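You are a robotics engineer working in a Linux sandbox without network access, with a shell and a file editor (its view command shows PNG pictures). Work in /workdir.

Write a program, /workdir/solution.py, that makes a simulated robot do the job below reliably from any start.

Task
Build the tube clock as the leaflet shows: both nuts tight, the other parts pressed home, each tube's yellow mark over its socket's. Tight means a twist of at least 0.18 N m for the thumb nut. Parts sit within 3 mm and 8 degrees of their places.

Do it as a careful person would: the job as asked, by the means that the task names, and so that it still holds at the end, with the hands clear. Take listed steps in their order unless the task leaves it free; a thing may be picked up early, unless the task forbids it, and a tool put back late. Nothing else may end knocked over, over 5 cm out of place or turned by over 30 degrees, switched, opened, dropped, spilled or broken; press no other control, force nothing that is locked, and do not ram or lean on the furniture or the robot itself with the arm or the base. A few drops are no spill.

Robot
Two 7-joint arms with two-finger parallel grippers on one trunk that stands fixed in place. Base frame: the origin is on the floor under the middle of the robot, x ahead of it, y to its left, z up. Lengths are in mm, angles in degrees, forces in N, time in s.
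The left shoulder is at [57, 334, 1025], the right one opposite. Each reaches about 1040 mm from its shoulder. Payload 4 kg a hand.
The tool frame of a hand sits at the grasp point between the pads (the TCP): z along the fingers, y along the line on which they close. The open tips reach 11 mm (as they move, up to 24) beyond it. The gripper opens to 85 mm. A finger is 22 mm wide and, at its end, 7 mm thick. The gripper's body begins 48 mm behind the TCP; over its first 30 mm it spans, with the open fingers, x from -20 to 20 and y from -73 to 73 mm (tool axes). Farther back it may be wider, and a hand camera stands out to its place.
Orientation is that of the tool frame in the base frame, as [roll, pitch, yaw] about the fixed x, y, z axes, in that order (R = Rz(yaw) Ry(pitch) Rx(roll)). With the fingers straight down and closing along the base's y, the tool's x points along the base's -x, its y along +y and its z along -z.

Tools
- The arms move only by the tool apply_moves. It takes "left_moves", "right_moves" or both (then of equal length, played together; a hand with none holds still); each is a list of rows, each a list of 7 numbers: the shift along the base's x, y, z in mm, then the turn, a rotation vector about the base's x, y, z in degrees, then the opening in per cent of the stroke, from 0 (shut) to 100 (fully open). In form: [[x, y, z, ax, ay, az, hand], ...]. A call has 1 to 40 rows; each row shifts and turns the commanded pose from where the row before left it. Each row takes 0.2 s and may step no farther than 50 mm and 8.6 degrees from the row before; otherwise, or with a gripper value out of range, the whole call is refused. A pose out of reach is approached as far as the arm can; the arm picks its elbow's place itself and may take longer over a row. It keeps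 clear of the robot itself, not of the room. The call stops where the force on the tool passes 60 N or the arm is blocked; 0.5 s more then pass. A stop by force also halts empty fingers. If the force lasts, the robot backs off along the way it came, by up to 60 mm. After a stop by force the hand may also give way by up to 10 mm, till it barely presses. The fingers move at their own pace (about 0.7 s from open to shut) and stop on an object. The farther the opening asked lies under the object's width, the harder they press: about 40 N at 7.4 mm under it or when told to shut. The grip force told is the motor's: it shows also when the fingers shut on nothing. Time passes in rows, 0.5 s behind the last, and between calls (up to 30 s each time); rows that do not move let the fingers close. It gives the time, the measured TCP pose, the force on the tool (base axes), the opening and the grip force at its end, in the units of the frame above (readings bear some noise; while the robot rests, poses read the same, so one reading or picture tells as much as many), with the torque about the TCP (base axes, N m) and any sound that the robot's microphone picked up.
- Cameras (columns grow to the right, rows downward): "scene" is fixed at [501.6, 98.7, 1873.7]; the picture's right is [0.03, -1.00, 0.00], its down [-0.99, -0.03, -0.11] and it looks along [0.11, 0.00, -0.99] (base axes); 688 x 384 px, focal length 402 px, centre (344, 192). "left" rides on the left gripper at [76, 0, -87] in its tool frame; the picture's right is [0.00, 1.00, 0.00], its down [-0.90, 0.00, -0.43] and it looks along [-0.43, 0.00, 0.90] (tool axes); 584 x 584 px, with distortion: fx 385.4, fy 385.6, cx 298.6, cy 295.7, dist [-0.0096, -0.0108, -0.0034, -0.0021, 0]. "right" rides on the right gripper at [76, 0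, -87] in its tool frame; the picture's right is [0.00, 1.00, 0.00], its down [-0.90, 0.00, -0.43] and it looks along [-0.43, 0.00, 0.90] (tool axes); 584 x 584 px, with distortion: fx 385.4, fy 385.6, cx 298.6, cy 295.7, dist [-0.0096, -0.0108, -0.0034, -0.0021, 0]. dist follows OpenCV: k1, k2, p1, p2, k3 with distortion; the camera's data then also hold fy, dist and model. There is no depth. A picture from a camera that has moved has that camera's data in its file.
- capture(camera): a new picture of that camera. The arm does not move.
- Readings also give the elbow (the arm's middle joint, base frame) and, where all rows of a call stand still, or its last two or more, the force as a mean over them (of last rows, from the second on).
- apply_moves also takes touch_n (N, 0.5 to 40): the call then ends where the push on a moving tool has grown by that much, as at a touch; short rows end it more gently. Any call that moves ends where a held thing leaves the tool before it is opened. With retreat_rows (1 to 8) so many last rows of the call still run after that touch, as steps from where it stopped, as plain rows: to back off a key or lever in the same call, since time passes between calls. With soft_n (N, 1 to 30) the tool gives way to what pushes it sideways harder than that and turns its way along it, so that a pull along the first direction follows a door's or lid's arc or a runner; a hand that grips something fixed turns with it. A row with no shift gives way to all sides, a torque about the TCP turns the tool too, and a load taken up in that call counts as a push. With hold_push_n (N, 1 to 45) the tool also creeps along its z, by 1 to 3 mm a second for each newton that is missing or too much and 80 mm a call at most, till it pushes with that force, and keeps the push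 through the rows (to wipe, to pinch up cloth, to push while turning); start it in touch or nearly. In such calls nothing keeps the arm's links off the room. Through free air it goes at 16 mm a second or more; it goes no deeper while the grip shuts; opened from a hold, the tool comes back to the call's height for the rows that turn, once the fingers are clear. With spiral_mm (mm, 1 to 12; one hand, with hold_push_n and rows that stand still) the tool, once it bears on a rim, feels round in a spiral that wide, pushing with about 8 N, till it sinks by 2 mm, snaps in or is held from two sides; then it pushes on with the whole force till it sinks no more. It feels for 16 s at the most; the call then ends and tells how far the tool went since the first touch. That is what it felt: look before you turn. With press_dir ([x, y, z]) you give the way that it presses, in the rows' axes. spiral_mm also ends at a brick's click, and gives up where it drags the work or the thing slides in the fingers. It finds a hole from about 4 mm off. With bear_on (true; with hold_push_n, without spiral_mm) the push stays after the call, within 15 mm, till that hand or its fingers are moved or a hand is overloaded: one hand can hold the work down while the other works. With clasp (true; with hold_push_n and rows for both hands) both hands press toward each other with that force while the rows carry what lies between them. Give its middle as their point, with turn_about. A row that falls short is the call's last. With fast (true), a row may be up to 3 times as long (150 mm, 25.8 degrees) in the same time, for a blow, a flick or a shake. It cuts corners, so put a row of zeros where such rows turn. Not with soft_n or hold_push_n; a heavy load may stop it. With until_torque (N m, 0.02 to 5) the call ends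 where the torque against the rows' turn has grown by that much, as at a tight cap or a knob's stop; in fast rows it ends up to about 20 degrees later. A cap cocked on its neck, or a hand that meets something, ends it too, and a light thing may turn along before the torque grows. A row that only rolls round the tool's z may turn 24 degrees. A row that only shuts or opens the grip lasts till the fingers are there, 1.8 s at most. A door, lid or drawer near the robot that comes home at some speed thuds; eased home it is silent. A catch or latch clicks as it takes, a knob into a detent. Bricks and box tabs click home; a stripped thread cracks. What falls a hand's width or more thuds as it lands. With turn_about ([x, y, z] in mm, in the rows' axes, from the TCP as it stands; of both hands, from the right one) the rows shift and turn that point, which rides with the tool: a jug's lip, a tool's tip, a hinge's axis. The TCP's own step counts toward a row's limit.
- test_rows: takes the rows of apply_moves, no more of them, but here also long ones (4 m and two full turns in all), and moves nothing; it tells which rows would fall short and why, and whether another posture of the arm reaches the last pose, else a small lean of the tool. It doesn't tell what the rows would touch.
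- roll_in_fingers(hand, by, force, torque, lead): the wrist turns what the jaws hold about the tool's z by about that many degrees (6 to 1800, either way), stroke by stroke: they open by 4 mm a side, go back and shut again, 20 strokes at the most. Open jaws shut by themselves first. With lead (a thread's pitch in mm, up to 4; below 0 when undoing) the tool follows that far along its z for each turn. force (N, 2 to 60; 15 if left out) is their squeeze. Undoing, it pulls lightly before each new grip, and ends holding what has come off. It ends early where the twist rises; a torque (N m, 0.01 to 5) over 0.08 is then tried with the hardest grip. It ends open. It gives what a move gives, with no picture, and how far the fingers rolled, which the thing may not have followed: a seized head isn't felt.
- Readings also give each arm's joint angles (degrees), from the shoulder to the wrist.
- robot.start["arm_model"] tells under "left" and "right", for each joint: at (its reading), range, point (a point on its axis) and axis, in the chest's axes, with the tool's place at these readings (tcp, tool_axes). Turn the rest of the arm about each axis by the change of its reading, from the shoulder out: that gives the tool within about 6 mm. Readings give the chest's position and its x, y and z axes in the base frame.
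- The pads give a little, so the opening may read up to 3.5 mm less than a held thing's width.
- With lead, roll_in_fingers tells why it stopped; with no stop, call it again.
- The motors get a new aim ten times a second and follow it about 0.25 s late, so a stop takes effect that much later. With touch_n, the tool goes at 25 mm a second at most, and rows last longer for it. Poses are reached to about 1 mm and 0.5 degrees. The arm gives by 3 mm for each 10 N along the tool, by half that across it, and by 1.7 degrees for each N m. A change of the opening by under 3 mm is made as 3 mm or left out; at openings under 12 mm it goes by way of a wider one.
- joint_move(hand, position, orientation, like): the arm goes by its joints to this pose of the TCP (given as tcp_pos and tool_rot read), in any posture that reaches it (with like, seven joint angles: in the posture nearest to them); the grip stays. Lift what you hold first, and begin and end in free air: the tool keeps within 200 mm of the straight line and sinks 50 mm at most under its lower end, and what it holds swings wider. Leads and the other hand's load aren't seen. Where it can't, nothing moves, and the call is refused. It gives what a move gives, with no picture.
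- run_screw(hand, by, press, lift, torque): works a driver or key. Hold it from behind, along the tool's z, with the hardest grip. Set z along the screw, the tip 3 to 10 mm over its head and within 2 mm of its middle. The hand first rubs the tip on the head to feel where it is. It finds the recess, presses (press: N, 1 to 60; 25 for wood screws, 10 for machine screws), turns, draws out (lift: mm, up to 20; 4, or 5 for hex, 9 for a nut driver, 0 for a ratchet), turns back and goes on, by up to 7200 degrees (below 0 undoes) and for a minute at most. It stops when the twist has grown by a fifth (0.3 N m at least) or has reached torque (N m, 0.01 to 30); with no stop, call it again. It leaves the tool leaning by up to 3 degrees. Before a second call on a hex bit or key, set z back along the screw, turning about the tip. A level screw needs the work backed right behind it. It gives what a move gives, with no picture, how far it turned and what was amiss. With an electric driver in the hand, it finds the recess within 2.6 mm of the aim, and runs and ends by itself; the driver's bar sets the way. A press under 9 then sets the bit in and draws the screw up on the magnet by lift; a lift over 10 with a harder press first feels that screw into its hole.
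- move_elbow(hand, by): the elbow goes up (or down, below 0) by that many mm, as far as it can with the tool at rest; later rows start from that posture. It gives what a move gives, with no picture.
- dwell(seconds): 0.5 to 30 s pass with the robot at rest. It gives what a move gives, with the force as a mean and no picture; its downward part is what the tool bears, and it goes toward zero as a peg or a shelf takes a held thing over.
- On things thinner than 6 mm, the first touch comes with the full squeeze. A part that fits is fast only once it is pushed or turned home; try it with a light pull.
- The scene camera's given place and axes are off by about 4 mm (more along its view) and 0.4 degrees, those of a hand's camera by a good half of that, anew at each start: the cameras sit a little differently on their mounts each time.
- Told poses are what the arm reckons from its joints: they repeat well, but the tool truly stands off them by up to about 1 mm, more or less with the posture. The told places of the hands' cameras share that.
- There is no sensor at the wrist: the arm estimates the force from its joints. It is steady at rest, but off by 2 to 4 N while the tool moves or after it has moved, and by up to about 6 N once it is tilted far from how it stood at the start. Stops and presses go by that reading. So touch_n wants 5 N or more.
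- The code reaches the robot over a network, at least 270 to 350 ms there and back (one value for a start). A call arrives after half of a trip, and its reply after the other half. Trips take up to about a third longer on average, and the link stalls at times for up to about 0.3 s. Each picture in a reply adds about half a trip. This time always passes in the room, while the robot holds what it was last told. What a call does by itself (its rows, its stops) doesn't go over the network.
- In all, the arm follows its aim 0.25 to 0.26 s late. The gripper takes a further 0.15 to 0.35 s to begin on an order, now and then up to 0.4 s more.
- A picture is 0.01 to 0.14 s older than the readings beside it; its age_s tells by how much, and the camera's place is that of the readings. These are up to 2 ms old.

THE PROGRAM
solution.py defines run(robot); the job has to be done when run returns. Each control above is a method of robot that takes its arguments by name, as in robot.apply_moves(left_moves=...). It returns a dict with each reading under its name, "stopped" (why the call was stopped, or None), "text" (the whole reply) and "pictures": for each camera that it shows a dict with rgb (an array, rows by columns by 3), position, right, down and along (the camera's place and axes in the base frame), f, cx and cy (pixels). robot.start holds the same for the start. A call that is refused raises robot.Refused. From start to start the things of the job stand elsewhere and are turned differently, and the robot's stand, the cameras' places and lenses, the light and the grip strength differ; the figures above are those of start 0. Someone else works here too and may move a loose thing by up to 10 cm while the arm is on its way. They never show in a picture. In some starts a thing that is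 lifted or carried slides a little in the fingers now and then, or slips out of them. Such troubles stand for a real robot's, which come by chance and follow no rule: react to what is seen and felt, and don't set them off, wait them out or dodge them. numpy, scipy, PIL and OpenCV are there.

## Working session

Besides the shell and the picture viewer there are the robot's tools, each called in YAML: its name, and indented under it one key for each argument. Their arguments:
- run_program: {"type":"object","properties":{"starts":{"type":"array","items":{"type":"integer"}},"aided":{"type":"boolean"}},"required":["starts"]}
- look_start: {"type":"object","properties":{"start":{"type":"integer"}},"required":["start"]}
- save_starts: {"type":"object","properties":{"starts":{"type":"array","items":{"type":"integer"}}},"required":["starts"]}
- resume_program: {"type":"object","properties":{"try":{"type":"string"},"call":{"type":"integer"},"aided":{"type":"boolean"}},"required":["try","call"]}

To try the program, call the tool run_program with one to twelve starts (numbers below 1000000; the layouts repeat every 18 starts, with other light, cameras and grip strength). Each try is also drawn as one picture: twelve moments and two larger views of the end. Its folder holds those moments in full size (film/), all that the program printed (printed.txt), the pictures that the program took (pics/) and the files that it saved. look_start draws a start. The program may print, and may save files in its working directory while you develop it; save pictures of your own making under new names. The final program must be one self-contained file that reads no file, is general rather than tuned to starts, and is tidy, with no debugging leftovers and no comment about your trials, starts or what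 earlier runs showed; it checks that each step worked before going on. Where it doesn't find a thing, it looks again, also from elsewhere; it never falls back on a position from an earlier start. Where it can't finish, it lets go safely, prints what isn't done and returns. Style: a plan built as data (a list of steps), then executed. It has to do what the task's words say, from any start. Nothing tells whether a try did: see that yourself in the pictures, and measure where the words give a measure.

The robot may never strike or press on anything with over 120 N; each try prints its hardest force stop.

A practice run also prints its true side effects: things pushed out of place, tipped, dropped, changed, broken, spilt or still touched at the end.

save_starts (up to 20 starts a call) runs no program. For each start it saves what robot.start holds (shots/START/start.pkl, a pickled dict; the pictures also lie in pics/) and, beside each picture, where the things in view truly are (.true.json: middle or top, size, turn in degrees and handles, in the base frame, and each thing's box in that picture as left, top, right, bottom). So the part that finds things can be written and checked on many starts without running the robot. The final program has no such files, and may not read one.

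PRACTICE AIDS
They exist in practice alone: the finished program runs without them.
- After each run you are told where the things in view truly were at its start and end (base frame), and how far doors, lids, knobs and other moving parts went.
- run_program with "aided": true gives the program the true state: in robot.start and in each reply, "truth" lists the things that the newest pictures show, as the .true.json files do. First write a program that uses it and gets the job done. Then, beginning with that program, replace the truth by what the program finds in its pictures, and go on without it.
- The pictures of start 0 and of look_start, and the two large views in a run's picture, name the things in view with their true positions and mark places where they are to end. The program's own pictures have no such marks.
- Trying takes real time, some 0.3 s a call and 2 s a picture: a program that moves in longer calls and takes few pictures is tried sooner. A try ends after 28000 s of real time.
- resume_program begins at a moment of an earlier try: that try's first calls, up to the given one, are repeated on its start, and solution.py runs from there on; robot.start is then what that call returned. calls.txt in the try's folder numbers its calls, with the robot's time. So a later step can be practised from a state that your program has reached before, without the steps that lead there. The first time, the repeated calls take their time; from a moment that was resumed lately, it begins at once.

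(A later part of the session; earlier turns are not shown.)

```bash
cd /workdir; wc -c dev/src/*; cat dev/src/0_head.py dev/src/a_geo.py dev/src/b_shapes.py dev/src/c_view.py dev/src/e_kit.py
```

```text
   223 dev/src/0_head.py
  1812 dev/src/a_geo.py
  4601 dev/src/b_shapes.py
  4439 dev/src/c_view.py
  5389 dev/src/d_fit.py
  9145 dev/src/d_look.py
  4796 dev/src/e_kit.py
  9467 dev/src/f_arm.py
 15485 dev/src/g_find.py
 21754 dev/src/h_plan.py
   979 dev/src/h_steps.py
  6049 dev/src/i_world.py
 26643 dev/src/j_job.py
110782 total
import collections
import contextlib
import copy
import functools
import itertools

import cv2
import numpy as np
from scipy import ndimage
from scipy.spatial import ConvexHull
from scipy.spatial.transform import Rotation

# ---------------------------------------------------------------- poses

UP = np.array([0.0, 0.0, 1.0])


def unit(v):
    v = np.asarray(v, float)
    return v / (np.linalg.norm(v, axis=-1, keepdims=True) + 1e-12)


def frame(R=None, p=(0, 0, 0)):
    T = np.eye(4)
    if R is not None:
        T[:3, :3] = R
    T[:3, 3] = p
    return T


def shift(x=0.0, y=0.0, z=0.0):
    return frame(None, (x, y, z))


def turn(axis, degrees):
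    if isinstance(axis, str):
        axis = np.eye(3)["xyz".index(axis)]
    return frame(cv2.Rodrigues(unit(axis) * np.radians(degrees))[0])


def raised(T, level):
    return shift(z=max(level - T[2, 3], 0)) @ T


def inv(T):
    return frame(T[:3, :3].T, -T[:3, :3].T @ T[:3, 3])


def put(T, points):
    return np.asarray(points, float) @ T[:3, :3].T + T[:3, 3]


def rotvec(R):
    return Rotation.from_matrix(R[:3, :3]).as_rotvec(degrees=True)


def nudged(T, step):
    """T shifted by step[:3] (mm) and turned about its own origin by step[3:] (degrees)."""
    R = cv2.Rodrigues(np.radians(np.asarray(step[3:], float)))[0]
    return frame(R @ T[:3, :3], T[:3, 3] + step[:3])


def gap(A, B):
    """The step that takes pose A to pose B."""
    return np.r_[B[:3, 3] - A[:3, 3], rotvec(B[:3, :3] @ A[:3, :3].T)]


def small(step, mm, degrees):
    return np.linalg.norm(step[:3]) < mm and np.linalg.norm(step[3:]) < degrees


def angle(a, b):
    return float(np.degrees(np.arccos(np.clip(unit(a) @ unit(b), -1, 1))))


def heading(T):
    return float(np.degrees(np.arctan2(T[1, 0], T[0, 0])))


def axes_zy(z, y):
    """The rotation whose z axis is z and whose y axis lies nearest to y."""
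    z = unit(z)
    x = unit(np.cross(y, z))
    return np.array([x, np.cross(z, x), z]).T


def lattice(*axes):
    return np.array(list(itertools.product(*axes)), float)
# ---------------------------------------------------------------- shapes

SEE_THROUGH = ("clear", "smoke")


class Solid:
    """A convex piece of a part, with its colour; 'edges' tells whether its outline is crisp."""

    def __init__(self, points, colour, edges=True):
        points = np.asarray(points, float)
        hull = ConvexHull(points)
        self.colour, self.points = colour, points[hull.vertices]
        self.planes = hull.equations[np.unique(hull.equations.round(4) + 0.0, axis=0, return_index=True)[1]]
        self.triangles, self.facing = points[hull.simplices], hull.equations[:, :3]
        self.centre = (self.points.min(0) + self.points.max(0)) / 2
        self.radius = np.linalg.norm(self.points - self.centre, axis=1).max()
        self.edges = [np.r_[points[np.delete(corners, k)].ravel(), self.facing[i], self.facing[j]]
                      for i, corners in enumerate(hull.simplices) for k, j in enumerate(hull.neighbors[i])
                      if edges and i < j and self.facing[i] @ self.facing[j] < 0.9995]

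    def moved(self, T, edges):
        return Solid(put(T, self.points), self.colour, edges and bool(self.edges))

    def entry(self, origins, directions):
        """For each ray, the multiple of its direction at which it enters the solid (inf if never)."""
        height = origins @ self.planes[:, :3].T + self.planes[:, 3]
        rate = directions @ self.planes[:, :3].T
        t = -height / np.where(np.abs(rate) < 1e-9, 1e-9, rate)
        enter = np.where(rate <= -1e-9, t, -np.inf).max(1)
        leave = np.where(rate > -1e-9, t, np.inf).min(1)
        return np.where((enter < leave) & (leave > 0), enter, np.inf)

    def distance(self, points):
        return (points @ self.planes[:, :3].T + self.planes[:, 3]).max(1)


def box(x, y, z, colour, edges=True):
    """Each of x, y and z is a (from, to) pair, or a half width about zero."""
    spans = [(-s, s) if np.isscalar(s) else s for s in (x, y, z)]
    return Solid(list(itertools.product(*spans)), colour, edges)


def lathe(profile, colour, at=(0, 0), sides=24, edges=True, phase=0.0):
    """A round piece about an upright axis; profile is a list of (radius, z)."""
    a = np.radians(phase) + np.arange(sides) * 2 * np.pi / sides
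    rings = [np.c_[at[0] + r * np.cos(a), at[1] + r * np.sin(a), np.full(sides, z)] for r, z in profile]
    return Solid(np.vstack(rings), colour, edges)


class Shape:
    """A rigid thing made of solids, in its own frame."""

    def __init__(self, solids):
        self.solids = solids
        self.opaque = [s for s in solids if s.colour not in SEE_THROUGH]
        self.corners = np.vstack([s.points for s in solids])
        self.hull = self.corners[np.unique((lattice(*[(-1, -0.4, 0.4, 1)] * 3) @ self.corners.T).argmax(1))]
        self.centre = (self.corners.min(0) + self.corners.max(0)) / 2
        self.radius = np.linalg.norm(self.corners - self.centre, axis=1).max()
        self.edges = np.array([e for s in solids for e in s.edges]).reshape(-1, 4, 3)

    def blocks(self, points, eye):
        """Which of the points this shape hides from the eye."""
        rays = eye - points
        reach = np.linalg.norm(rays, axis=1)
        rays = rays / reach[:, None]
        origins, hidden = points + 0.15 * rays, np.zeros(len(points), bool)
        for solid in self.opaque:
            near = np.flatnonzero(~hidden & (np.linalg.norm(np.cross(solid.centre - origins, rays), axis=1)
                                             < solid.radius))
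            if len(near):
                hidden[near] = solid.entry(origins[near], rays[near]) < reach[near]
        return hidden

    def outline(self, eye, spacing):
        """Points on the solids' outlines as far as they show from the eye, and the outlines' directions."""
        a, b, n0, n1 = self.edges.transpose(1, 0, 2)
        sight = unit(eye - (a + b) / 2)
        shown = (n0 * sight).sum(1) * (n1 * sight).sum(1) < 0
        a, b = a[shown], b[shown]
        ends = np.cumsum(np.linalg.norm(b - a, axis=1))
        marks = np.arange(spacing / 2, ends[-1], spacing)
        k = np.searchsorted(ends, marks)
        along = unit(b - a)[k]
        points = b[k] - along * (ends[k] - marks)[:, None]
        seen = ~self.blocks(points + 0.03 * unit(n0 + n1)[shown][k], eye)
        return points[seen], along[seen]


def hidden(points, eye, screens):
    """Which of the points are hidden from the eye by any of these shapes at their poses."""
    return np.any([np.zeros(len(points), bool), *(shape.blocks(put(inv(T), points), put(inv(T), eye)) for shape, T in screens)], 0)

# ---------------------------------------------------------------- pictures

class View:
    """A picture with its distortion taken out, and the pose of its camera."""

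    def __init__(self, picture, pose=None):
        self.K = np.array([[picture["f"], 0, picture["cx"]],
                           [0, picture.get("fy", picture["f"]), picture["cy"]], [0, 0, 1.0]])
        self.rgb = np.ascontiguousarray(picture["rgb"])
        self.size = self.rgb.shape[1::-1]
        if picture.get("dist") is not None:
            maps = cv2.initUndistortRectifyMap(self.K, np.array(picture["dist"], float), None, self.K,
                                               self.size, cv2.CV_32FC1)
            self.rgb = cv2.remap(self.rgb, *maps, cv2.INTER_CUBIC, borderMode=cv2.BORDER_REPLICATE)
        u, _, vt = np.linalg.svd(np.array([picture["right"], picture["down"], picture["along"]]).T)
        self.told = frame(u @ vt, picture["position"])
        self.T = self.told if pose is None else pose
        self.free, self.screens = np.ones(self.rgb.shape[:2], bool), []
        self.smooth = cv2.GaussianBlur(self.rgb.astype(np.float32), (0, 0), 0.6)

    @property
    def eye(self):
        return self.T[:3, 3]

    def pixel(self, points, T=None):
        T = self.T if T is None else T
        q = (np.asarray(points, float) - T[:3, 3]) @ T[:3, :3]
        return q[..., :2] / np.maximum(q[..., 2:], 1.0) * np.diag(self.K)[:2] + self.K[:2, 2]

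    def rays(self, pixels):
        q = (np.asarray(pixels, float) - self.K[:2, 2]) / np.diag(self.K)[:2]
        return unit(np.concatenate([q, np.ones(q.shape[:-1] + (1,))], -1) @ self.T[:3, :3].T)

    def on_level(self, pixels, z):
        d = self.rays(pixels)
        return self.eye + d * ((z - self.eye[2]) / np.minimum(d[..., 2:], -1e-3))

    def covered(self, shape, T):
        """The pixels that this shape takes up."""
        mask = np.zeros(self.size[::-1], np.uint8)
        for solid in shape.solids:
            points = put(T, solid.points)
            if ((points - self.eye) @ self.T[:3, 2]).min() > 3:
                cv2.fillConvexPoly(mask, cv2.convexHull(np.rint(self.pixel(points)).astype(np.int32)), 1)
        return mask > 0

    def screen(self, shape, T, point):
        """Leaves out the pixels of those small solids of the shape that stand in front of the point."""
        sight = unit((point - self.eye) * (1, 1, 0))
        front = [solid for solid in shape.solids if solid.radius < 90 and (put(T, solid.centre) - point) @ sight < -6]
        if front:
            self.free &= ~self.covered(Shape(front), T)
            self.bins[~self.free] = -1

    def shows(self, pixels, margin=3):
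        u, v = np.rint(pixels[..., 0]).astype(int), np.rint(pixels[..., 1]).astype(int)
        inside = (u >= margin) & (v >= margin) & (u < self.size[0] - margin) & (v < self.size[1] - margin)
        return inside & self.free[np.clip(v, 0, self.size[1] - 1), np.clip(u, 0, self.size[0] - 1)]


def sample(image, pixels):
    """The image's values at a two-dimensional array of pixels."""
    return cv2.remap(image, pixels.astype(np.float32), None, cv2.INTER_LINEAR, borderMode=cv2.BORDER_REPLICATE)


def edge_matches(view, points, along, reach):
    """Near each projected edge point, the picture's own edge: its pixel, the normal and a weight."""
    uv = view.pixel(points)
    tangent = view.pixel(points + 0.5 * along) - uv
    keep = view.shows(uv, reach + 2) & (np.linalg.norm(tangent, axis=1) > 0.1)
    points, uv, tangent = points[keep], uv[keep], unit(tangent[keep])
    if not len(uv):
        return points, uv, uv, np.zeros(0)
    normal = tangent[:, ::-1] * [1, -1]
    steps = np.arange(-reach - 1, reach + 1.01, 0.5)
    across = uv[:, None] + steps[:, None] * normal[:, None]
    profile = sum(sample(view.smooth, across + s * tangent[:, None]) for s in (-1.2, 0, 1.2)) / 3
    slope = np.linalg.norm(profile[:, 2:] - profile[:, :-2], axis=2)
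    inner, steps = slope[:, 1:-1], steps[2:-2]
    peak = (inner >= slope[:, :-2]) & (inner > slope[:, 2:])
    merit = peak * np.sqrt(inner) * np.exp(-0.5 * (steps / (0.7 * reach)) ** 2)
    k, n = merit.argmax(1), np.arange(len(uv))
    a, b, c = slope[n, k], slope[n, k + 1], slope[n, k + 2]
    offset = steps[k] + 0.25 * np.clip((a - c) / np.minimum(a - 2 * b + c, -1e-6), -2, 2)
    weight = np.clip((b - 4) / 16, 0, 1) * peak[n, k]
    return points, uv + offset[:, None] * normal, normal, weight

# ---------------------------------------------------------------- the kit
# Every part has z up and its front towards -y as it sits in the finished clock, with z = 0 at its foot.

MAT_Z, MAT_THICKNESS, BENCH = 762.0, 12.0, np.array([[430.0, 940.0], [-620.0, 700.0]])
BOARD_Z, SOCKET_Z, SOCKET_Y, REAR_Y, PLATE_SUPPORT, RACK_HOLES = 30.0, 40.2, -31.0, 26.0, 12.0, 9.0
TUBE_XS, LAMP_XS = (-102.5, -73.5, -14.5, 14.5, 73.5, 102.5), (-44.0, 44.0)
POST_XS, SHAFT_XS = (-108.0, 108.0), (-31.0, 31.0)
MODULES = {"driver": (-63.0, 17, 12, "green"), "timer": (0.0, 14, 14, "navy"), "power": (63.0, 16, 10, "red")}


def about(middle, half):
    return middle - half, middle + half


def socket_shape(x, half, radius):
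    middles = lattice(about(x, half - radius), about(SOCKET_Y, half - radius), (BOARD_Z + radius, SOCKET_Z - 0.05 - radius))
    return Solid((middles[:, None] + radius * unit(lattice(*[(-1, 0, 1)] * 3))).reshape(-1, 3), "white")


def base_shape():
    solids = [box(128, 58, (0, 28.4), "brown", False), box(122.1, 52.8, (28.4, BOARD_Z), "black", False)]
    rim = (SOCKET_Z - 0.05, SOCKET_Z)
    for x in TUBE_XS:
        solids += [socket_shape(x, 11.45, 2.4), box(about(x, 5.75), about(SOCKET_Y, 3.3), rim, "hole")]
    for x in LAMP_XS:
        solids += [socket_shape(x, 7, 1.7), lathe([(3.2, z) for z in rim], "hole", (x, SOCKET_Y))]
    for x in POST_XS:
        solids += [lathe([(6, BOARD_Z), (6, 58.3)], "brass", (x, REAR_Y), 6, phase=30),
                   lathe([(3, 58.3), (3, 74), (2, 75)], "silver", (x, REAR_Y), 16)]
    for x in SHAFT_XS:
        solids += [box(about(x, 6.2), about(REAR_Y, 6.2), (BOARD_Z, 42), "green"),
                   lathe([(4.5, 42), (4.5, 64)], "silver", (x, REAR_Y), 16),
                   lathe([(2.9, 64), (2.9, 74.2), (2.2, 74.9)], "silver", (x, REAR_Y), 16)]
    for x, length, width, colour in MODULES.values():
        solids.append(box(about(x, length + 2), about(REAR_Y, width + 2), (BOARD_Z, BOARD_Z + 0.05), colour))
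        for y in about(REAR_Y, width - 3.5):
            solids += [box(about(x, length - 2), about(y, 2.4), (BOARD_Z + 0.1, 32.2), "black"),
                       box(about(x, length - 4), about(y, 0.7), (32.2, 38.2), "brass", False)]
    return Shape(solids)


def module_shape(name, *fittings):
    _, length, width, colour = MODULES[name]
    solids = [box(length, width, (8.5, 10), colour), *fittings]
    for y in about(0, width - 3.5):
        solids += [box(length - 1.05, about(y, 3.5), (0, 8.5), "black"),
                   box(length - 3.9, about(y, 1.05), (-0.05, 0), "black")]
    return Shape(solids)


def tube_shape():
    peg = [(sx * (5.5 - cut), sy * (3 - cut), z) for sx in (-1, 1) for sy in (-1, 1)
           for cut, z in ((1.1, 0), (0, 1.8), (0, 8))]
    return Shape([Solid(peg, "black"), lathe([(10.1, 8), (10.1, 19)], "black"),
                  box(3, (-10.6, -9), (10.5, 16.5), "yellow"),
                  *(lathe([(7.9, z - 0.3), (7.9, z + 0.3)], "mica") for z in (21, 57)),
                  lathe([(8.2, 19), (8.2, 58)], "smoke", edges=False),
                  lathe([(9, 19), (9, 59), (6.5, 65), (1, 70)], "clear", sides=16, edges=False)])


def plate_shape():
    holes = [lathe([(radius, 4), (radius, 4.03)], "black", (x, 0)) for xs, radius in ((POST_XS, 3.5), (SHAFT_XS, 5.15))
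             for x in xs]
    return Shape([box(122, 24, (0, 4), "brass"), *holes])


SHAPES = {
    "driver": module_shape("driver", box((-14.4, 3.7), 3.5, (10, 12.2), "black"), box((9.5, 14.5), 6, (10, 15.3), "white")),
    "timer": module_shape("timer", lathe([(7.5, 10), (7.5, 13.8)], "silver", (-4, 0)),
                          box((7, 11), 4, (10, 12), "black")),
    "power": module_shape("power", box((-12.5, -1.7), 5.4, (10, 16), "yellow"),
                          lathe([(4.9, 10), (4.9, 21.1), (4.3, 21.7)], "black", (8, 0))),
    "plate": plate_shape(),
    "nut": Shape([lathe([(7, 0), (7, 5)], "mirror"), lathe([(12.8, 5), (12.8, 15)], "mirror"),
                  lathe([(3.15, -0.05), (3.15, 0)], "hole"), lathe([(3.15, 15), (3.15, 15.05)], "hole")]),
    "knob": Shape([lathe([(11, 0), (9.95, 15.5), (8.5, 17)], "black"), lathe([(7.6, 17), (7.6, 17.2)], "yellow"),
                   lathe([(3, -0.05), (3, 0)], "black")]),
    "lamp": Shape([lathe([(2.2, 0), (3, 1.2), (3, 8)], "black", sides=16), lathe([(5.7, 8), (5.7, 22)], "black"),
                   lathe([(5.5, 22), (5.5, 49.7), (4.5, 51.6), (3, 53.8)], "orange")]),
    "tube": tube_shape(),
    "rack": Shape([box(95.8, 15.3, (0, 13), "black")]),
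}
LOOKS = {kind: Looks(shape) for kind, shape in SHAPES.items()}
BASE = base_shape()
MARK = Shape([solid for solid in SHAPES["tube"].solids if solid.colour == "yellow"])
BARE_TUBE = Shape([solid for solid in SHAPES["tube"].solids[1:] if solid.colour != "yellow"])
```

```bash
cd /workdir; head -c 29000 dev/src/j_job.py
```

```text
# ---------------------------------------------------------------- doing the job

HOVER, DOWN, NUT_TORQUE, ATTEMPTS = 45.0, [0, 0, -1], 0.3, 9
SURVEY = {"right": (-60, -230, -400), "left": (70, 230, 390, 550)}


class Job:
    def __init__(self, robot):
        self.world, self.arms, self.fast = World(), [Arm(robot, "left"), Arm(robot, "right")], set()
        for arm, partner in zip(self.arms, self.arms[::-1]):
            arm.partner = partner

    # ------------------------------------------------------------ getting about

    def outline(self, arm):
        """Points on the hand and on what it holds."""
        points = [*hand_points(round(max(arm.opening, arm.width)))]
        if arm.part:
            low, high = arm.part.shape.corners.min(0), arm.part.shape.corners.max(0)
            points.append(put(arm.grasp, skin((low + high) / 2, (high - low) / 2, 15)))
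        return np.vstack(points)

    def path(self, arm, goal):
        """Poses up, across and down to the goal, no higher than they must be; and whether they keep off the other hand."""
        def apart(poses):
            return hands_apart(arm.partner.pose, arm.partner.width, np.array(poses), max(arm.opening, arm.width)).min()
        step, points, least = 28 if arm.part else ROW_MM, self.outline(arm), min(apart([arm.pose, goal]), 30) - 4
        room, poses = self.world.room() if self.world.base else None, None
        for level in np.arange(min(arm.pose[2, 3], goal[2, 3]), 1100, 15).tolist() + [1100]:
            start = arm.within_reach(raised(arm.pose, level))
            across = [arm.within_reach(T) for T in (start, *arm.wound(start, raised(goal, level), step))]
            if level == 1100 or room is None or room.headroom(np.array(across), points, 22).min() > 12:
                up = between(arm.pose, start, 20) if not small(gap(arm.pose, start), 1, 1) else []
                down = between(across[-1], goal, 20) if not small(gap(across[-1], goal), 0.1, 0.1) else []
                poses = up + across[0 if up else 1:] + (across[-1:] + down if down else [])
                if apart(poses) > least:
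                    return poses, True
        return poses, False

    def travel(self, arm, goal):
        """Takes the hand to the goal; by way of its berth if its posture doesn't let it go straight."""
        for _ in range(2):
            arrived = arm.follow(self.path(arm, goal)[0])
            self.check_hold(arm)
            if arrived:
                return
            if arm.stopped:
                raise Trouble(f"the {arm.name} arm was stopped on its way: {arm.stopped}")
            arm.go(arm.within_reach(raised(arm.pose, SWING_LEVEL)))
            arm.swing(arm.berth)
            if goal is arm.berth:
                return self.check_hold(arm)
        raise Trouble(f"the {arm.name} arm can't get there")

    def park(self, arm):
        if not small(gap(arm.pose, arm.berth), 20, 20):
            self.travel(arm, arm.berth)
        if np.abs(arm.posture(arm.berth)[0] - arm.joints).max() > 130:
            arm.swing(arm.berth)

    def clear_over(self, arm, T):
        """The pose, raised until the hand is well clear of all things, and within reach."""
        lack = 8 - self.world.room().headroom(T[None], self.outline(arm), 8)[0]
        return arm.within_reach(shift(z=max(lack, 0)) @ T)

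    def gripping(self, arm, width):
        return width - 4.5 < arm.width < width + 3

    def lose(self, kind, T, why):
        """Notes that a part has got away near this pose, to be looked for."""
        self.world.loose.append(Thing(kind, shift(z=MAT_Z - T[2, 3]) @ T, 0.0))
        raise Trouble(why)

    def check_hold(self, arm):
        if arm.part and not self.gripping(arm, arm.held):
            kind, arm.part = arm.part.kind, None
            self.lose(kind, arm.measured @ arm.grasp, f"the {kind} isn't in the {arm.name} hand as it should be")

    # ------------------------------------------------------------ looking

    def survey(self):
        """Looks over the whole bench with both hands."""
        views, tool = [], downward(0, 10)
        for arm in self.arms[::-1]:
            self.park(arm.partner)
            self.park(arm)
            arm.opening, pictures = 0 if arm.part else STROKE, []
            for x, y in [(580, y) for y in SURVEY[arm.name][::-1]] + [(770, y) for y in SURVEY[arm.name]]:
                self.travel(arm, shift(*(x, y, 1060) - (tool @ MOUNT)[:3, 3]) @ tool)
                pictures.append(arm.picture())
            if arm.mount is MOUNT:
                arm.calibrate(pictures)
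            views += [arm.view(picture) for picture in pictures]
        taken = collections.Counter(part.kind for part in (*self.world.seated, *(arm.part for arm in self.arms)) if part)
        self.world.take_stock(views, {kind: count - taken[kind] for kind, count in COUNTS.items()})

    def seek(self, thing, radius=135):
        """Looks from above for a thing; tells whether it was found within the radius of its last place."""
        place, views = middle(thing.kind, thing.pose), []
        arm = min(self.arms, key=lambda arm: (arm.part is not None, -arm.side * place[1]))
        self.park(arm.partner)
        arm.opening = STROKE
        for aside in (-45, 45):
            tool = downward(0, 20)
            eye = (max(place[0] - 20, 500), place[1] + aside, 1010 + 50 * (thing.kind == "base"))
            self.travel(arm, self.clear_over(arm, shift(*eye - (tool @ MOUNT)[:3, 3]) @ tool))
            views.append(arm.look())
        thing.pose, thing.sureness = self.world.locate(thing, views, radius)
        return thing.sureness > 0.55

    def see_grasp(self, arm, *views):
        """Measures how the part lies between the fingers, from the hand's own picture and maybe one by the other hand."""
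        for view in views[1:]:
            view.screens.append((hand_hull(arm.width), views[0].tool))
        T, sureness = held_pose(arm.part.kind, views[0].tool @ arm.grasp, views[0].tool, views)
        arm.grasp = inv(views[0].tool) @ T
        return sureness

    def see_base(self, arm, view):
        """Measures where the base stands."""
        base, offsets = self.world.base, lattice(*[np.arange(-6, 6.1, 0.75)] * 2, [0])
        screens = [(arm.part.shape, view.tool @ arm.grasp)] if arm.part else []
        T = shift(*base.pose[:2, 3], MAT_Z) @ turn("z", heading(base.pose))
        T[:3, 3] += offsets[(edge_sweep(base.shape, T, view, offsets) - 0.01 * (offsets ** 2).sum(1)).argmax()]
        T, met = fit_edges(base.shape, T, [view], firmness([3, 3, 0.1, 0.02, 0.02, 1]), (6, 4, 3, 2, 2), 1.0, screens)
        if met < 0.35:
            base.sureness = 0.0
            raise Trouble("the base isn't where it was")
        base.pose = T
        return met

    def post_watch(self, arm, step, T, tools):
        """Brings the other hand to where it sees the step's part at T; tells whether there is such a place."""
        watcher, world = arm.partner, self.world
        watcher.opening = STROKE
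        base = world.assembly(step), world.base.pose
        for place in vantages(watcher, step.kind, T, tools, arm.held, base, world.room())[:6]:
            poses, clear = self.path(watcher, place)
            if clear:
                watcher.follow(poses)
                return small(gap(watcher.measured, place), 30, 10)
        return False

    def views_of_seat(self, arm, step, T, watched):
        """The hand's picture of the step's part at T, and the watching hand's, which is set right by the base's edges."""
        base, views = self.world.base, [arm.look()]
        self.see_base(arm, views[0])
        hand = hand_hull(arm.width), arm.pose
        if watched:
            view = arm.partner.look()
            seen, met = fit_edges(base.shape, base.pose, [view], firmness([1.5] * 3 + [0.25] * 3), (7, 5, 3, 2, 2), 1.0,
                                  [hand, (SHAPES[step.kind], T)][:1 + bool(arm.part)])
            view.T = base.pose @ inv(seen) @ view.T
            for shape, pose in (hand, (self.world.assembly(step), base.pose)):
                view.screen(shape, pose, middle(step.kind, T))
            views += [view] if met > 0.3 else []
        return views

    # ------------------------------------------------------------ picking up

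    def fetch(self, route):
        """Picks up a loose part of the route's kind; gives the arm that holds it."""
        world = self.world
        ways = [(route.pick(thing.pose, world.room(thing)), thing) for thing in world.loose if thing.kind == route.kind]
        if not ways:
            raise Trouble(f"no {route.kind} is to be seen")
        pick, thing = min(ways, key=lambda way: min(way[0].cost, 99) + 20 * max(0.8 - way[1].sureness, 0))
        views = []
        for _ in range(7):
            if not pick.arm:
                pick, views = self.free(thing, route), []
            arm, width, last = pick.arm, route.holds.widths[pick.hold], pick
            self.park(arm.partner)
            arm.opening = min(width + 45, STROKE)
            aside = shift(*-40 * pick.tool[:3, 0] * (1, 1, 0) + 50 * UP) if not views else np.eye(4)
            self.travel(arm, self.clear_over(arm, aside @ shift(z=HOVER) @ pick.tool))
            views.append(arm.look())
            thing.pose, thing.sureness = world.locate(thing, views[-3:], 8)
            if thing.sureness < 0.55:
                world.bench.misled.append((thing.kind, middle(thing.kind, thing.pose)))
                thing.sureness = 0.0
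                raise Trouble(f"the {route.kind} isn't where it was")
            pick = route.pick(thing.pose, world.room(thing), last.tool)
            if len(views) > 1 and pick.arm is arm and small(gap(last.tool, pick.tool), 15, 20):
                return self.take(pick, thing, route.holds)
        raise Trouble(f"the {route.kind} can't be made out")

    def free(self, thing, route):
        """Looks closely at a part that seems hemmed in and pushes it into the open if it is; gives the way to pick it."""
        for _ in range(3):
            if not self.seek(thing):
                thing.sureness = 0.0
                raise Trouble(f"the {thing.kind} isn't where it was")
            room = self.world.room(thing)
            pick = route.pick(thing.pose, room)
            if pick.arm:
                return pick
            arm, start, end = shove(route, thing.pose, room, self.world.bench)
            self.park(arm.partner)
            arm.opening = 0
            self.travel(arm, self.clear_over(arm, shift(z=25) @ start))
            self.reach_down(arm, start, thing)
            arm.go(end, 5, touch_n=10)
            thing.pose = shift(*(arm.pose - start)[:2, 3]) @ thing.pose
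            arm.go(shift(*4 * unit(start[:3, 3] - end[:3, 3])) @ arm.pose, 4)
            arm.go(self.clear_over(arm, shift(z=HOVER) @ arm.pose), 10)
        raise Trouble(f"the {thing.kind} can't be freed")

    def reach_down(self, arm, tool, thing):
        """Lowers the fingers gently to the pose. If they meet something, it is noted for the next try."""
        if arm.go(tool, 5, touch_n=8):
            return
        if small(gap(arm.measured, tool), 3, 3):
            arm.go(shift(z=1.2) @ arm.pose, 2)
        elif not arm.go(tool, 3, touch_n=8) and not small(gap(arm.measured, tool), 3, 3):
            tips = Shape([box(8, about(side * (arm.width / 2 + 3.5), 2.5), (-1, 1), "black") for side in (-1, 1)])
            self.world.bumps.append((tips, arm.measured @ shift(z=tip_depth(arm.width))))
            arm.go(shift(z=30) @ arm.pose, 15)
            thing.sureness = 0.0
            raise Trouble(f"something is in the way of the fingers at the {thing.kind}")

    def take(self, pick, thing, holds):
        arm, world = pick.arm, self.world
        arm.opening = min(holds.widths[pick.hold] + pick.gape, STROKE)
        arm.go(self.clear_over(arm, shift(z=25) @ pick.tool), 15)
        self.reach_down(arm, pick.tool, thing)
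        arm.grip(0)
        world.loose.remove(thing)
        if thing.kind == "plate":
            supports = world.bench.footprint([(thing.shape, thing.pose)], 0)
            world.clutter[supports] = np.maximum(world.clutter[supports], thing.pose[2, 3])
        arm.part, arm.held, arm.flaw = thing, holds.widths[pick.hold], holds.flaws[pick.hold]
        arm.grasp = shift(z=gap(arm.measured, pick.tool)[:3] @ pick.tool[:3, 2]) @ inv(pick.tool) @ thing.pose
        if not self.gripping(arm, arm.held):
            arm.grip(arm.held + pick.gape)
            arm.go(self.clear_over(arm, shift(z=25) @ arm.pose), 8)
            arm.part = None
            self.lose(thing.kind, thing.pose, f"the fingers missed the {thing.kind}")
        arm.go(arm.within_reach(shift(z=30) @ arm.pose), 8)
        self.check_hold(arm)
        self.see_grasp(arm, arm.look())
        return arm

    def let_go(self, arm, gape):
        """Opens the fingers a little and lifts them off the part."""
        arm.part = None
        arm.grip(max(arm.held + gape, arm.width))
        arm.go(self.clear_over(arm, shift(z=25) @ arm.pose), 8)

    # ------------------------------------------------------------ changing the hold

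    def hand_over(self, giver, route, hold):
        """Passes the part to the other hand, unless it turns out to lie otherwise than thought; gives the arm that has it."""
        taker, part, planned = giver.partner, giver.part, giver.grasp
        tool, width = route.holds.tools[hold], route.holds.widths[hold]
        place = meeting(giver, part.kind, (inv(planned), tool), (giver.held, width), self.world.room())
        self.park(taker)
        self.travel(giver, place @ inv(planned))
        taker.opening = width + 40
        self.travel(taker, place @ tool @ shift(z=-110))
        taker.go(place @ tool @ shift(z=-50), 20)
        views = giver.look(), taker.look()
        self.check_hold(giver)
        self.see_grasp(giver, *views)
        goal = giver.pose @ giver.grasp @ tool
        fits = np.isfinite(route.passing(inv(giver.grasp), giver.held, [hold], 0.0)[0])
        if not fits or not small(gap(place @ tool, goal), 25, 35):
            taker.go(taker.pose @ shift(z=-60), 20)
            return giver
        taker.opening = width + GAPE
        taker.go(goal @ shift(z=-30), 10)
        taker.go(goal, 5, touch_n=8)
        if small(gap(taker.measured, goal), 2.5, 3):
            taker.grip(0)
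        if taker.opening or not self.gripping(taker, width):
            taker.grip(width + GAPE)
            taker.go(taker.pose @ shift(z=-110), 15)
            self.check_hold(giver)
            raise Trouble(f"the hands can't pass the {part.kind}")
        taker.part, taker.held, taker.flaw, taker.grasp = part, width, route.holds.flaws[hold], inv(tool)
        giver.part = None
        giver.grip(giver.held + GAPE)
        giver.go(giver.pose @ shift(z=-55), 12)
        self.check_hold(taker)
        self.see_grasp(taker, taker.look(), giver.look())
        giver.go(giver.pose @ shift(z=-30), 15)
        self.park(giver)
        return taker

    def lay_down(self, arm, way, route=None):
        """Lays the part in this attitude on a free spot of the mat, where it can be taken in a better hold."""
        world, part = self.world, arm.part
        room, grid = world.room(), world.bench.grid[::12, ::12].reshape(-1, 2)
        free = ndimage.distance_transform_edt(np.abs(room.maps["all"] - MAT_Z) < 2, CELL)[::12, ::12].ravel()
        way = shift(*-middle(part.kind, way)[:2]) @ way
        far = np.linalg.norm(grid - (arm.pose[:2, 3] + (580, arm.side * 150)) / 2, axis=1) / 200 + np.maximum(60 - free, 0) / 8
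        spots = best(np.where(free > min(part.shape.radius, 40) + 10, far, np.inf), 30)
        poses = np.array([shift(*grid[k], MAT_Z) @ turn("z", yaw) @ way for k in spots for yaw in ALL_ROUND]).reshape(-1, 4, 4)
        tools = shift(z=2) @ poses @ inv(arm.grasp)
        cost = np.repeat(far[spots], len(ALL_ROUND)) + np.abs(arm.posture(tools)[0][:, 6] - arm.joints[6]) / 900
        cost += reach_cost(arm, room, tools, np.full(len(poses), arm.held), GAPE, 60)
        some = best(cost, 8)
        if not len(some):
            raise Trouble(f"there is no place to lay the {part.kind} down")
        spot = poses[min(some, key=lambda k: cost[k] + (route.pick(poses[k], room).cost if route else 0))]
        self.park(arm.partner)
        self.travel(arm, shift(z=15) @ spot @ inv(arm.grasp))
        self.see_grasp(arm, arm.look())
        arm.go(shift(z=6) @ spot @ inv(arm.grasp), 6)
        arm.go(shift(z=-4) @ spot @ inv(arm.grasp), 1.5, touch_n=5)
        self.check_hold(arm)
        self.let_go(arm, RELEASE + 3)
        world.loose.append(Thing(part.kind, spot))

    # ------------------------------------------------------------ seating

    def height(self, arm, step):
        """How far the held part is above its seat."""
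        return (inv(self.world.seat(step)) @ arm.measured @ arm.grasp)[2, 3]

    def enter(self, arm, step, spin):
        """Brings the part by sight into the mouth of its seat; tells whether the other hand is watching."""
        def part(height, twist=0):
            return self.world.seat(step) @ shift(z=step.entry + height) @ spin @ turn("z", twist)

        def tool(height, twist=0):
            return part(height, twist) @ inv(arm.grasp)
        planned, stops = tool(0), [10, 4]
        self.park(arm.partner)
        self.travel(arm, self.clear_over(arm, tool(20)))
        watched = self.post_watch(arm, step, part(6), [tool(6), tool(-step.entry), arm.pose])
        for twist in (0, 6, -6) if step.kind == "tube" else (0, 0, 0):
            for stop in stops + [4, 4]:
                views = self.views_of_seat(arm, step, arm.pose @ arm.grasp, watched)
                self.check_hold(arm)
                self.see_grasp(arm, *views)
                if not small(gap(planned, tool(0)), 14, 12):
                    raise Trouble(f"the {step.kind} has shifted in the fingers")
                if small(gap(arm.pose, tool(4, twist)), 2, 1.5):
                    break
                arm.go(tool(stop, twist), 6, touch_n=10)
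                self.check_hold(arm)
            over, arm.snapped, stops = tool(2, twist), False, [4]
            arm.follow(between(arm.pose, over, 1.5) + between(over, tool(-step.entry - 4, twist), 1), touch_n=7)
            print("touch", gap(self.world.seat(step) @ spin, arm.measured @ arm.grasp).round(1))
            if self.height(arm, step) > step.catch + 2 and not arm.snapped:
                arm.stay(2, hold_push_n=10, press_dir=DOWN, spiral_mm=2)
                print("spiral", gap(self.world.seat(step) @ spin, arm.measured @ arm.grasp).round(1))
            self.check_hold(arm)
            if self.height(arm, step) < step.catch + min((step.entry - step.catch) / 2, 3.5) or arm.snapped:
                return watched
            arm.go(shift(z=step.entry + 14 - self.height(arm, step)) @ arm.pose, 3)
        raise Trouble(f"the {step.kind} doesn't go in")

    def press(self, arm, step):
        """Pushes the held part until it snaps home; tells whether it did."""
        if not arm.snapped:
            arm.stay(4, hold_push_n=32, press_dir=DOWN)
            print("pushed", self.height(arm, step).round(1))
        return arm.snapped

    def press_on_top(self, arm, step):
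        """Pushes a part home on its top with the shut fingers; tells whether it snapped or was down already."""
        world, arm.opening, arm.snapped = self.world, 0, False
        corners = SHAPES[step.kind].corners
        top = put(world.seat(step), (0, 0, corners[:, 2].max() + tip_depth(0)))
        tools = np.array([shift(*top) @ downward(yaw, lean) for yaw in ALL_ROUND for lean in (0, 7, -7, 14, -14)])
        cost = reach_cost(arm, world.room(step=step), tools, np.zeros(len(tools)), 0, 20)
        tool = tools[(cost + np.linalg.norm(tools[:, :3, :3] - arm.pose[:3, :3], axis=(1, 2))).argmin()]
        self.travel(arm, shift(z=step.entry + 6) @ tool)
        felt = not arm.go(shift(z=-4) @ tool, 1, touch_n=7)
        if felt:
            arm.stay(4, hold_push_n=38, press_dir=DOWN)
        down = felt and arm.measured[2, 3] < tool[2, 3] + 0.5
        arm.go(shift(z=25) @ arm.pose, 8)
        arm.grip(40)
        return arm.snapped or down

    def lay(self, arm, step):
        """Beds the plate on its posts, and draws the base nearer by it if a nut would be out of reach."""
        arm.stay(3, hold_push_n=8, press_dir=DOWN)
        if self.height(arm, step) > 2:
            arm.go(shift(z=step.entry + 10) @ arm.pose, 3)
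            raise Trouble("the plate doesn't lie on its posts")
        nuts = np.array([self.world.seat(step) @ shift(z=35) @ downward() for step in PLAN if step.fit == "screw"])
        spare = np.max([arm.posture(nuts)[1] for arm in self.arms], 0).min()
        if spare < 12:
            start = arm.measured
            arm.go(shift(-min(20 - spare, 35), 0, 2) @ start, 2)
            self.world.base.pose[:2, 3] += (arm.measured - start)[:2, 3]
        return True

    def screw(self, arm, step):
        """Runs the nut down its stud and tightens it; tells whether it is tight. A nut that binds early is taken off again."""
        start = self.height(arm, step)
        for _ in range(7):
            arm.command("roll_in_fingers", by=1800, lead=1.0, torque=NUT_TORQUE, force=20)
            print("rolled", self.height(arm, step).round(1))
            if "twist" in (arm.stopped or ""):
                break
        else:
            return False
        if start - self.height(arm, step) < 2.5:
            arm.command("roll_in_fingers", by=-1440, lead=-1.0, force=40)
            arm.grip(0)
            arm.go(shift(z=step.entry + 10) @ arm.pose, 3, touch_n=15)
            self.check_hold(arm)
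            raise Trouble("the nut binds before it is down")
        return True

    def confirm(self, arm, step, watched):
        """Checks by sight that the step's part sits in its place. If it doesn't, it counts as loose again."""
        world = self.world
        T = world.seat(step) @ world.seated[step]
        views = self.views_of_seat(arm, step, T, watched)
        T, screens = world.seat(step) @ world.seated[step], [(world.assembly(step), world.base.pose)]
        seen, _ = fit_edges(SHAPES[step.kind], T, views, firmness([1, 1, 1.5, 1, 1, 1]), (5, 4, 3, 2, 2), 0.7, screens)
        sureness = merit(step.kind, seen, views, 0.3, screens)
        print("confirm", gap(T, seen).round(1), round(sureness, 2), [round(merit(step.kind, seen, [v], 0.3, screens), 2) for v in views], spun(seen, views)[1] if step.kind == "tube" else "", step in self.fast)
        if sureness < 0.2 or not small(gap(T, seen), 3, 8):
            self.unseat(step, f"the {step.kind} isn't in its place")

    def unseat(self, step, why):
        T = self.world.seat(step) @ self.world.seated.pop(step)
        self.fast.discard(step)
        self.world.rebuild()
        self.world.loose.append(Thing(step.kind, T, 0.0))
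        raise Trouble(why)

    def bring(self, step):
        """Gets a part of the step's kind into a hold from which it can be seated; gives the arm and the part's turn."""
        def planned():
            return Route(self.arms, step.kind, self.world.seat(step), self.world.room(step=step), detours)
        detours = 0
        route = planned()
        for _ in range(8):
            arm = next((arm for arm in self.arms if arm.part), None) or self.fetch(route)
            move, detail = route.next_move(arm, inv(arm.grasp), arm.held, arm.flaw)
            if move == "seat":
                return arm, detail
            if move == "pass":
                self.hand_over(arm, route, detail)
            else:
                detours += detail[2, 2] < 0.9
                route = planned()
                self.lay_down(arm, detail, route)
        raise Trouble(f"no hold was found in which to seat the {step.kind}")

    def install(self, step):
        """Seats a part of the step's kind, makes it fast and checks it."""
        world = self.world
        if step in world.seated:
            arm, watched = min(self.arms, key=lambda arm: arm.strain(world.seat(step) @ shift(z=90) @ downward())), False
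            arm.opening = STROKE
            self.travel(arm, self.clear_over(arm, world.seat(step) @ shift(z=70) @ downward(heading(arm.pose))))
        else:
            arm, spin = self.bring(step)
            watched = self.enter(arm, step, spin)
            if getattr(self, step.fit)(arm, step):
                self.fast.add(step)
            world.seated[step] = spin
            world.rebuild()
            self.let_go(arm, RELEASE)
        self.confirm(arm, step, watched)
        if step not in self.fast:
            self.park(arm.partner)
            if step.fit != "press" or not self.press_on_top(arm, step):
                self.unseat(step, f"the {step.kind} isn't fast")
            self.fast.add(step)
            self.confirm(arm, step, False)
        self.park(arm.partner)

    def recover(self, step):
        """Takes the empty hands out of the way and finds again what has got away."""
        for arm in (arm for arm in self.arms if not arm.part):
            arm.go(self.clear_over(arm, shift(z=10) @ arm.pose), 10)
            arm.opening = STROKE
        for arm in sorted(self.arms, key=lambda arm: -tilt(arm.pose)):
            if not arm.part:
                self.park(arm)
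        world = self.world
        lost = [thing for thing in (world.base, *world.loose) if not thing.sureness]
        at_hand = step in world.seated or any(thing and thing.kind == step.kind for thing in (*world.loose, *(arm.part for arm in self.arms)))
        if not at_hand or not all(self.seek(thing) for thing in lost):
            self.survey()

    def carry_out(self, step):
        """Does a step of the plan, trying again after each trouble."""
        troubled = False
        for _ in range(ATTEMPTS):
            try:
                if not self.world.base:
                    self.survey()
                elif troubled:
                    self.recover(step)
                return self.install(step)
            except Trouble as trouble:
                print(f"{step.name}: {trouble}")
                troubled = True
        raise Trouble(f"the {step.name} couldn't be fitted")

    def finish(self):
        """Lays down what a hand still holds and takes both hands clear."""
        for arm in sorted(self.arms, key=lambda arm: arm.part is not None):
            if arm.part:
                ways = resting(arm.part.kind)
                self.lay_down(arm, ways[laying(ways, inv(arm.grasp)[None], np.array([arm.held]), -3).argmin()])
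            self.park(arm)
```

```bash
cd /workdir; tail -c +29001 dev/src/j_job.py
```

```text
(no output)
```

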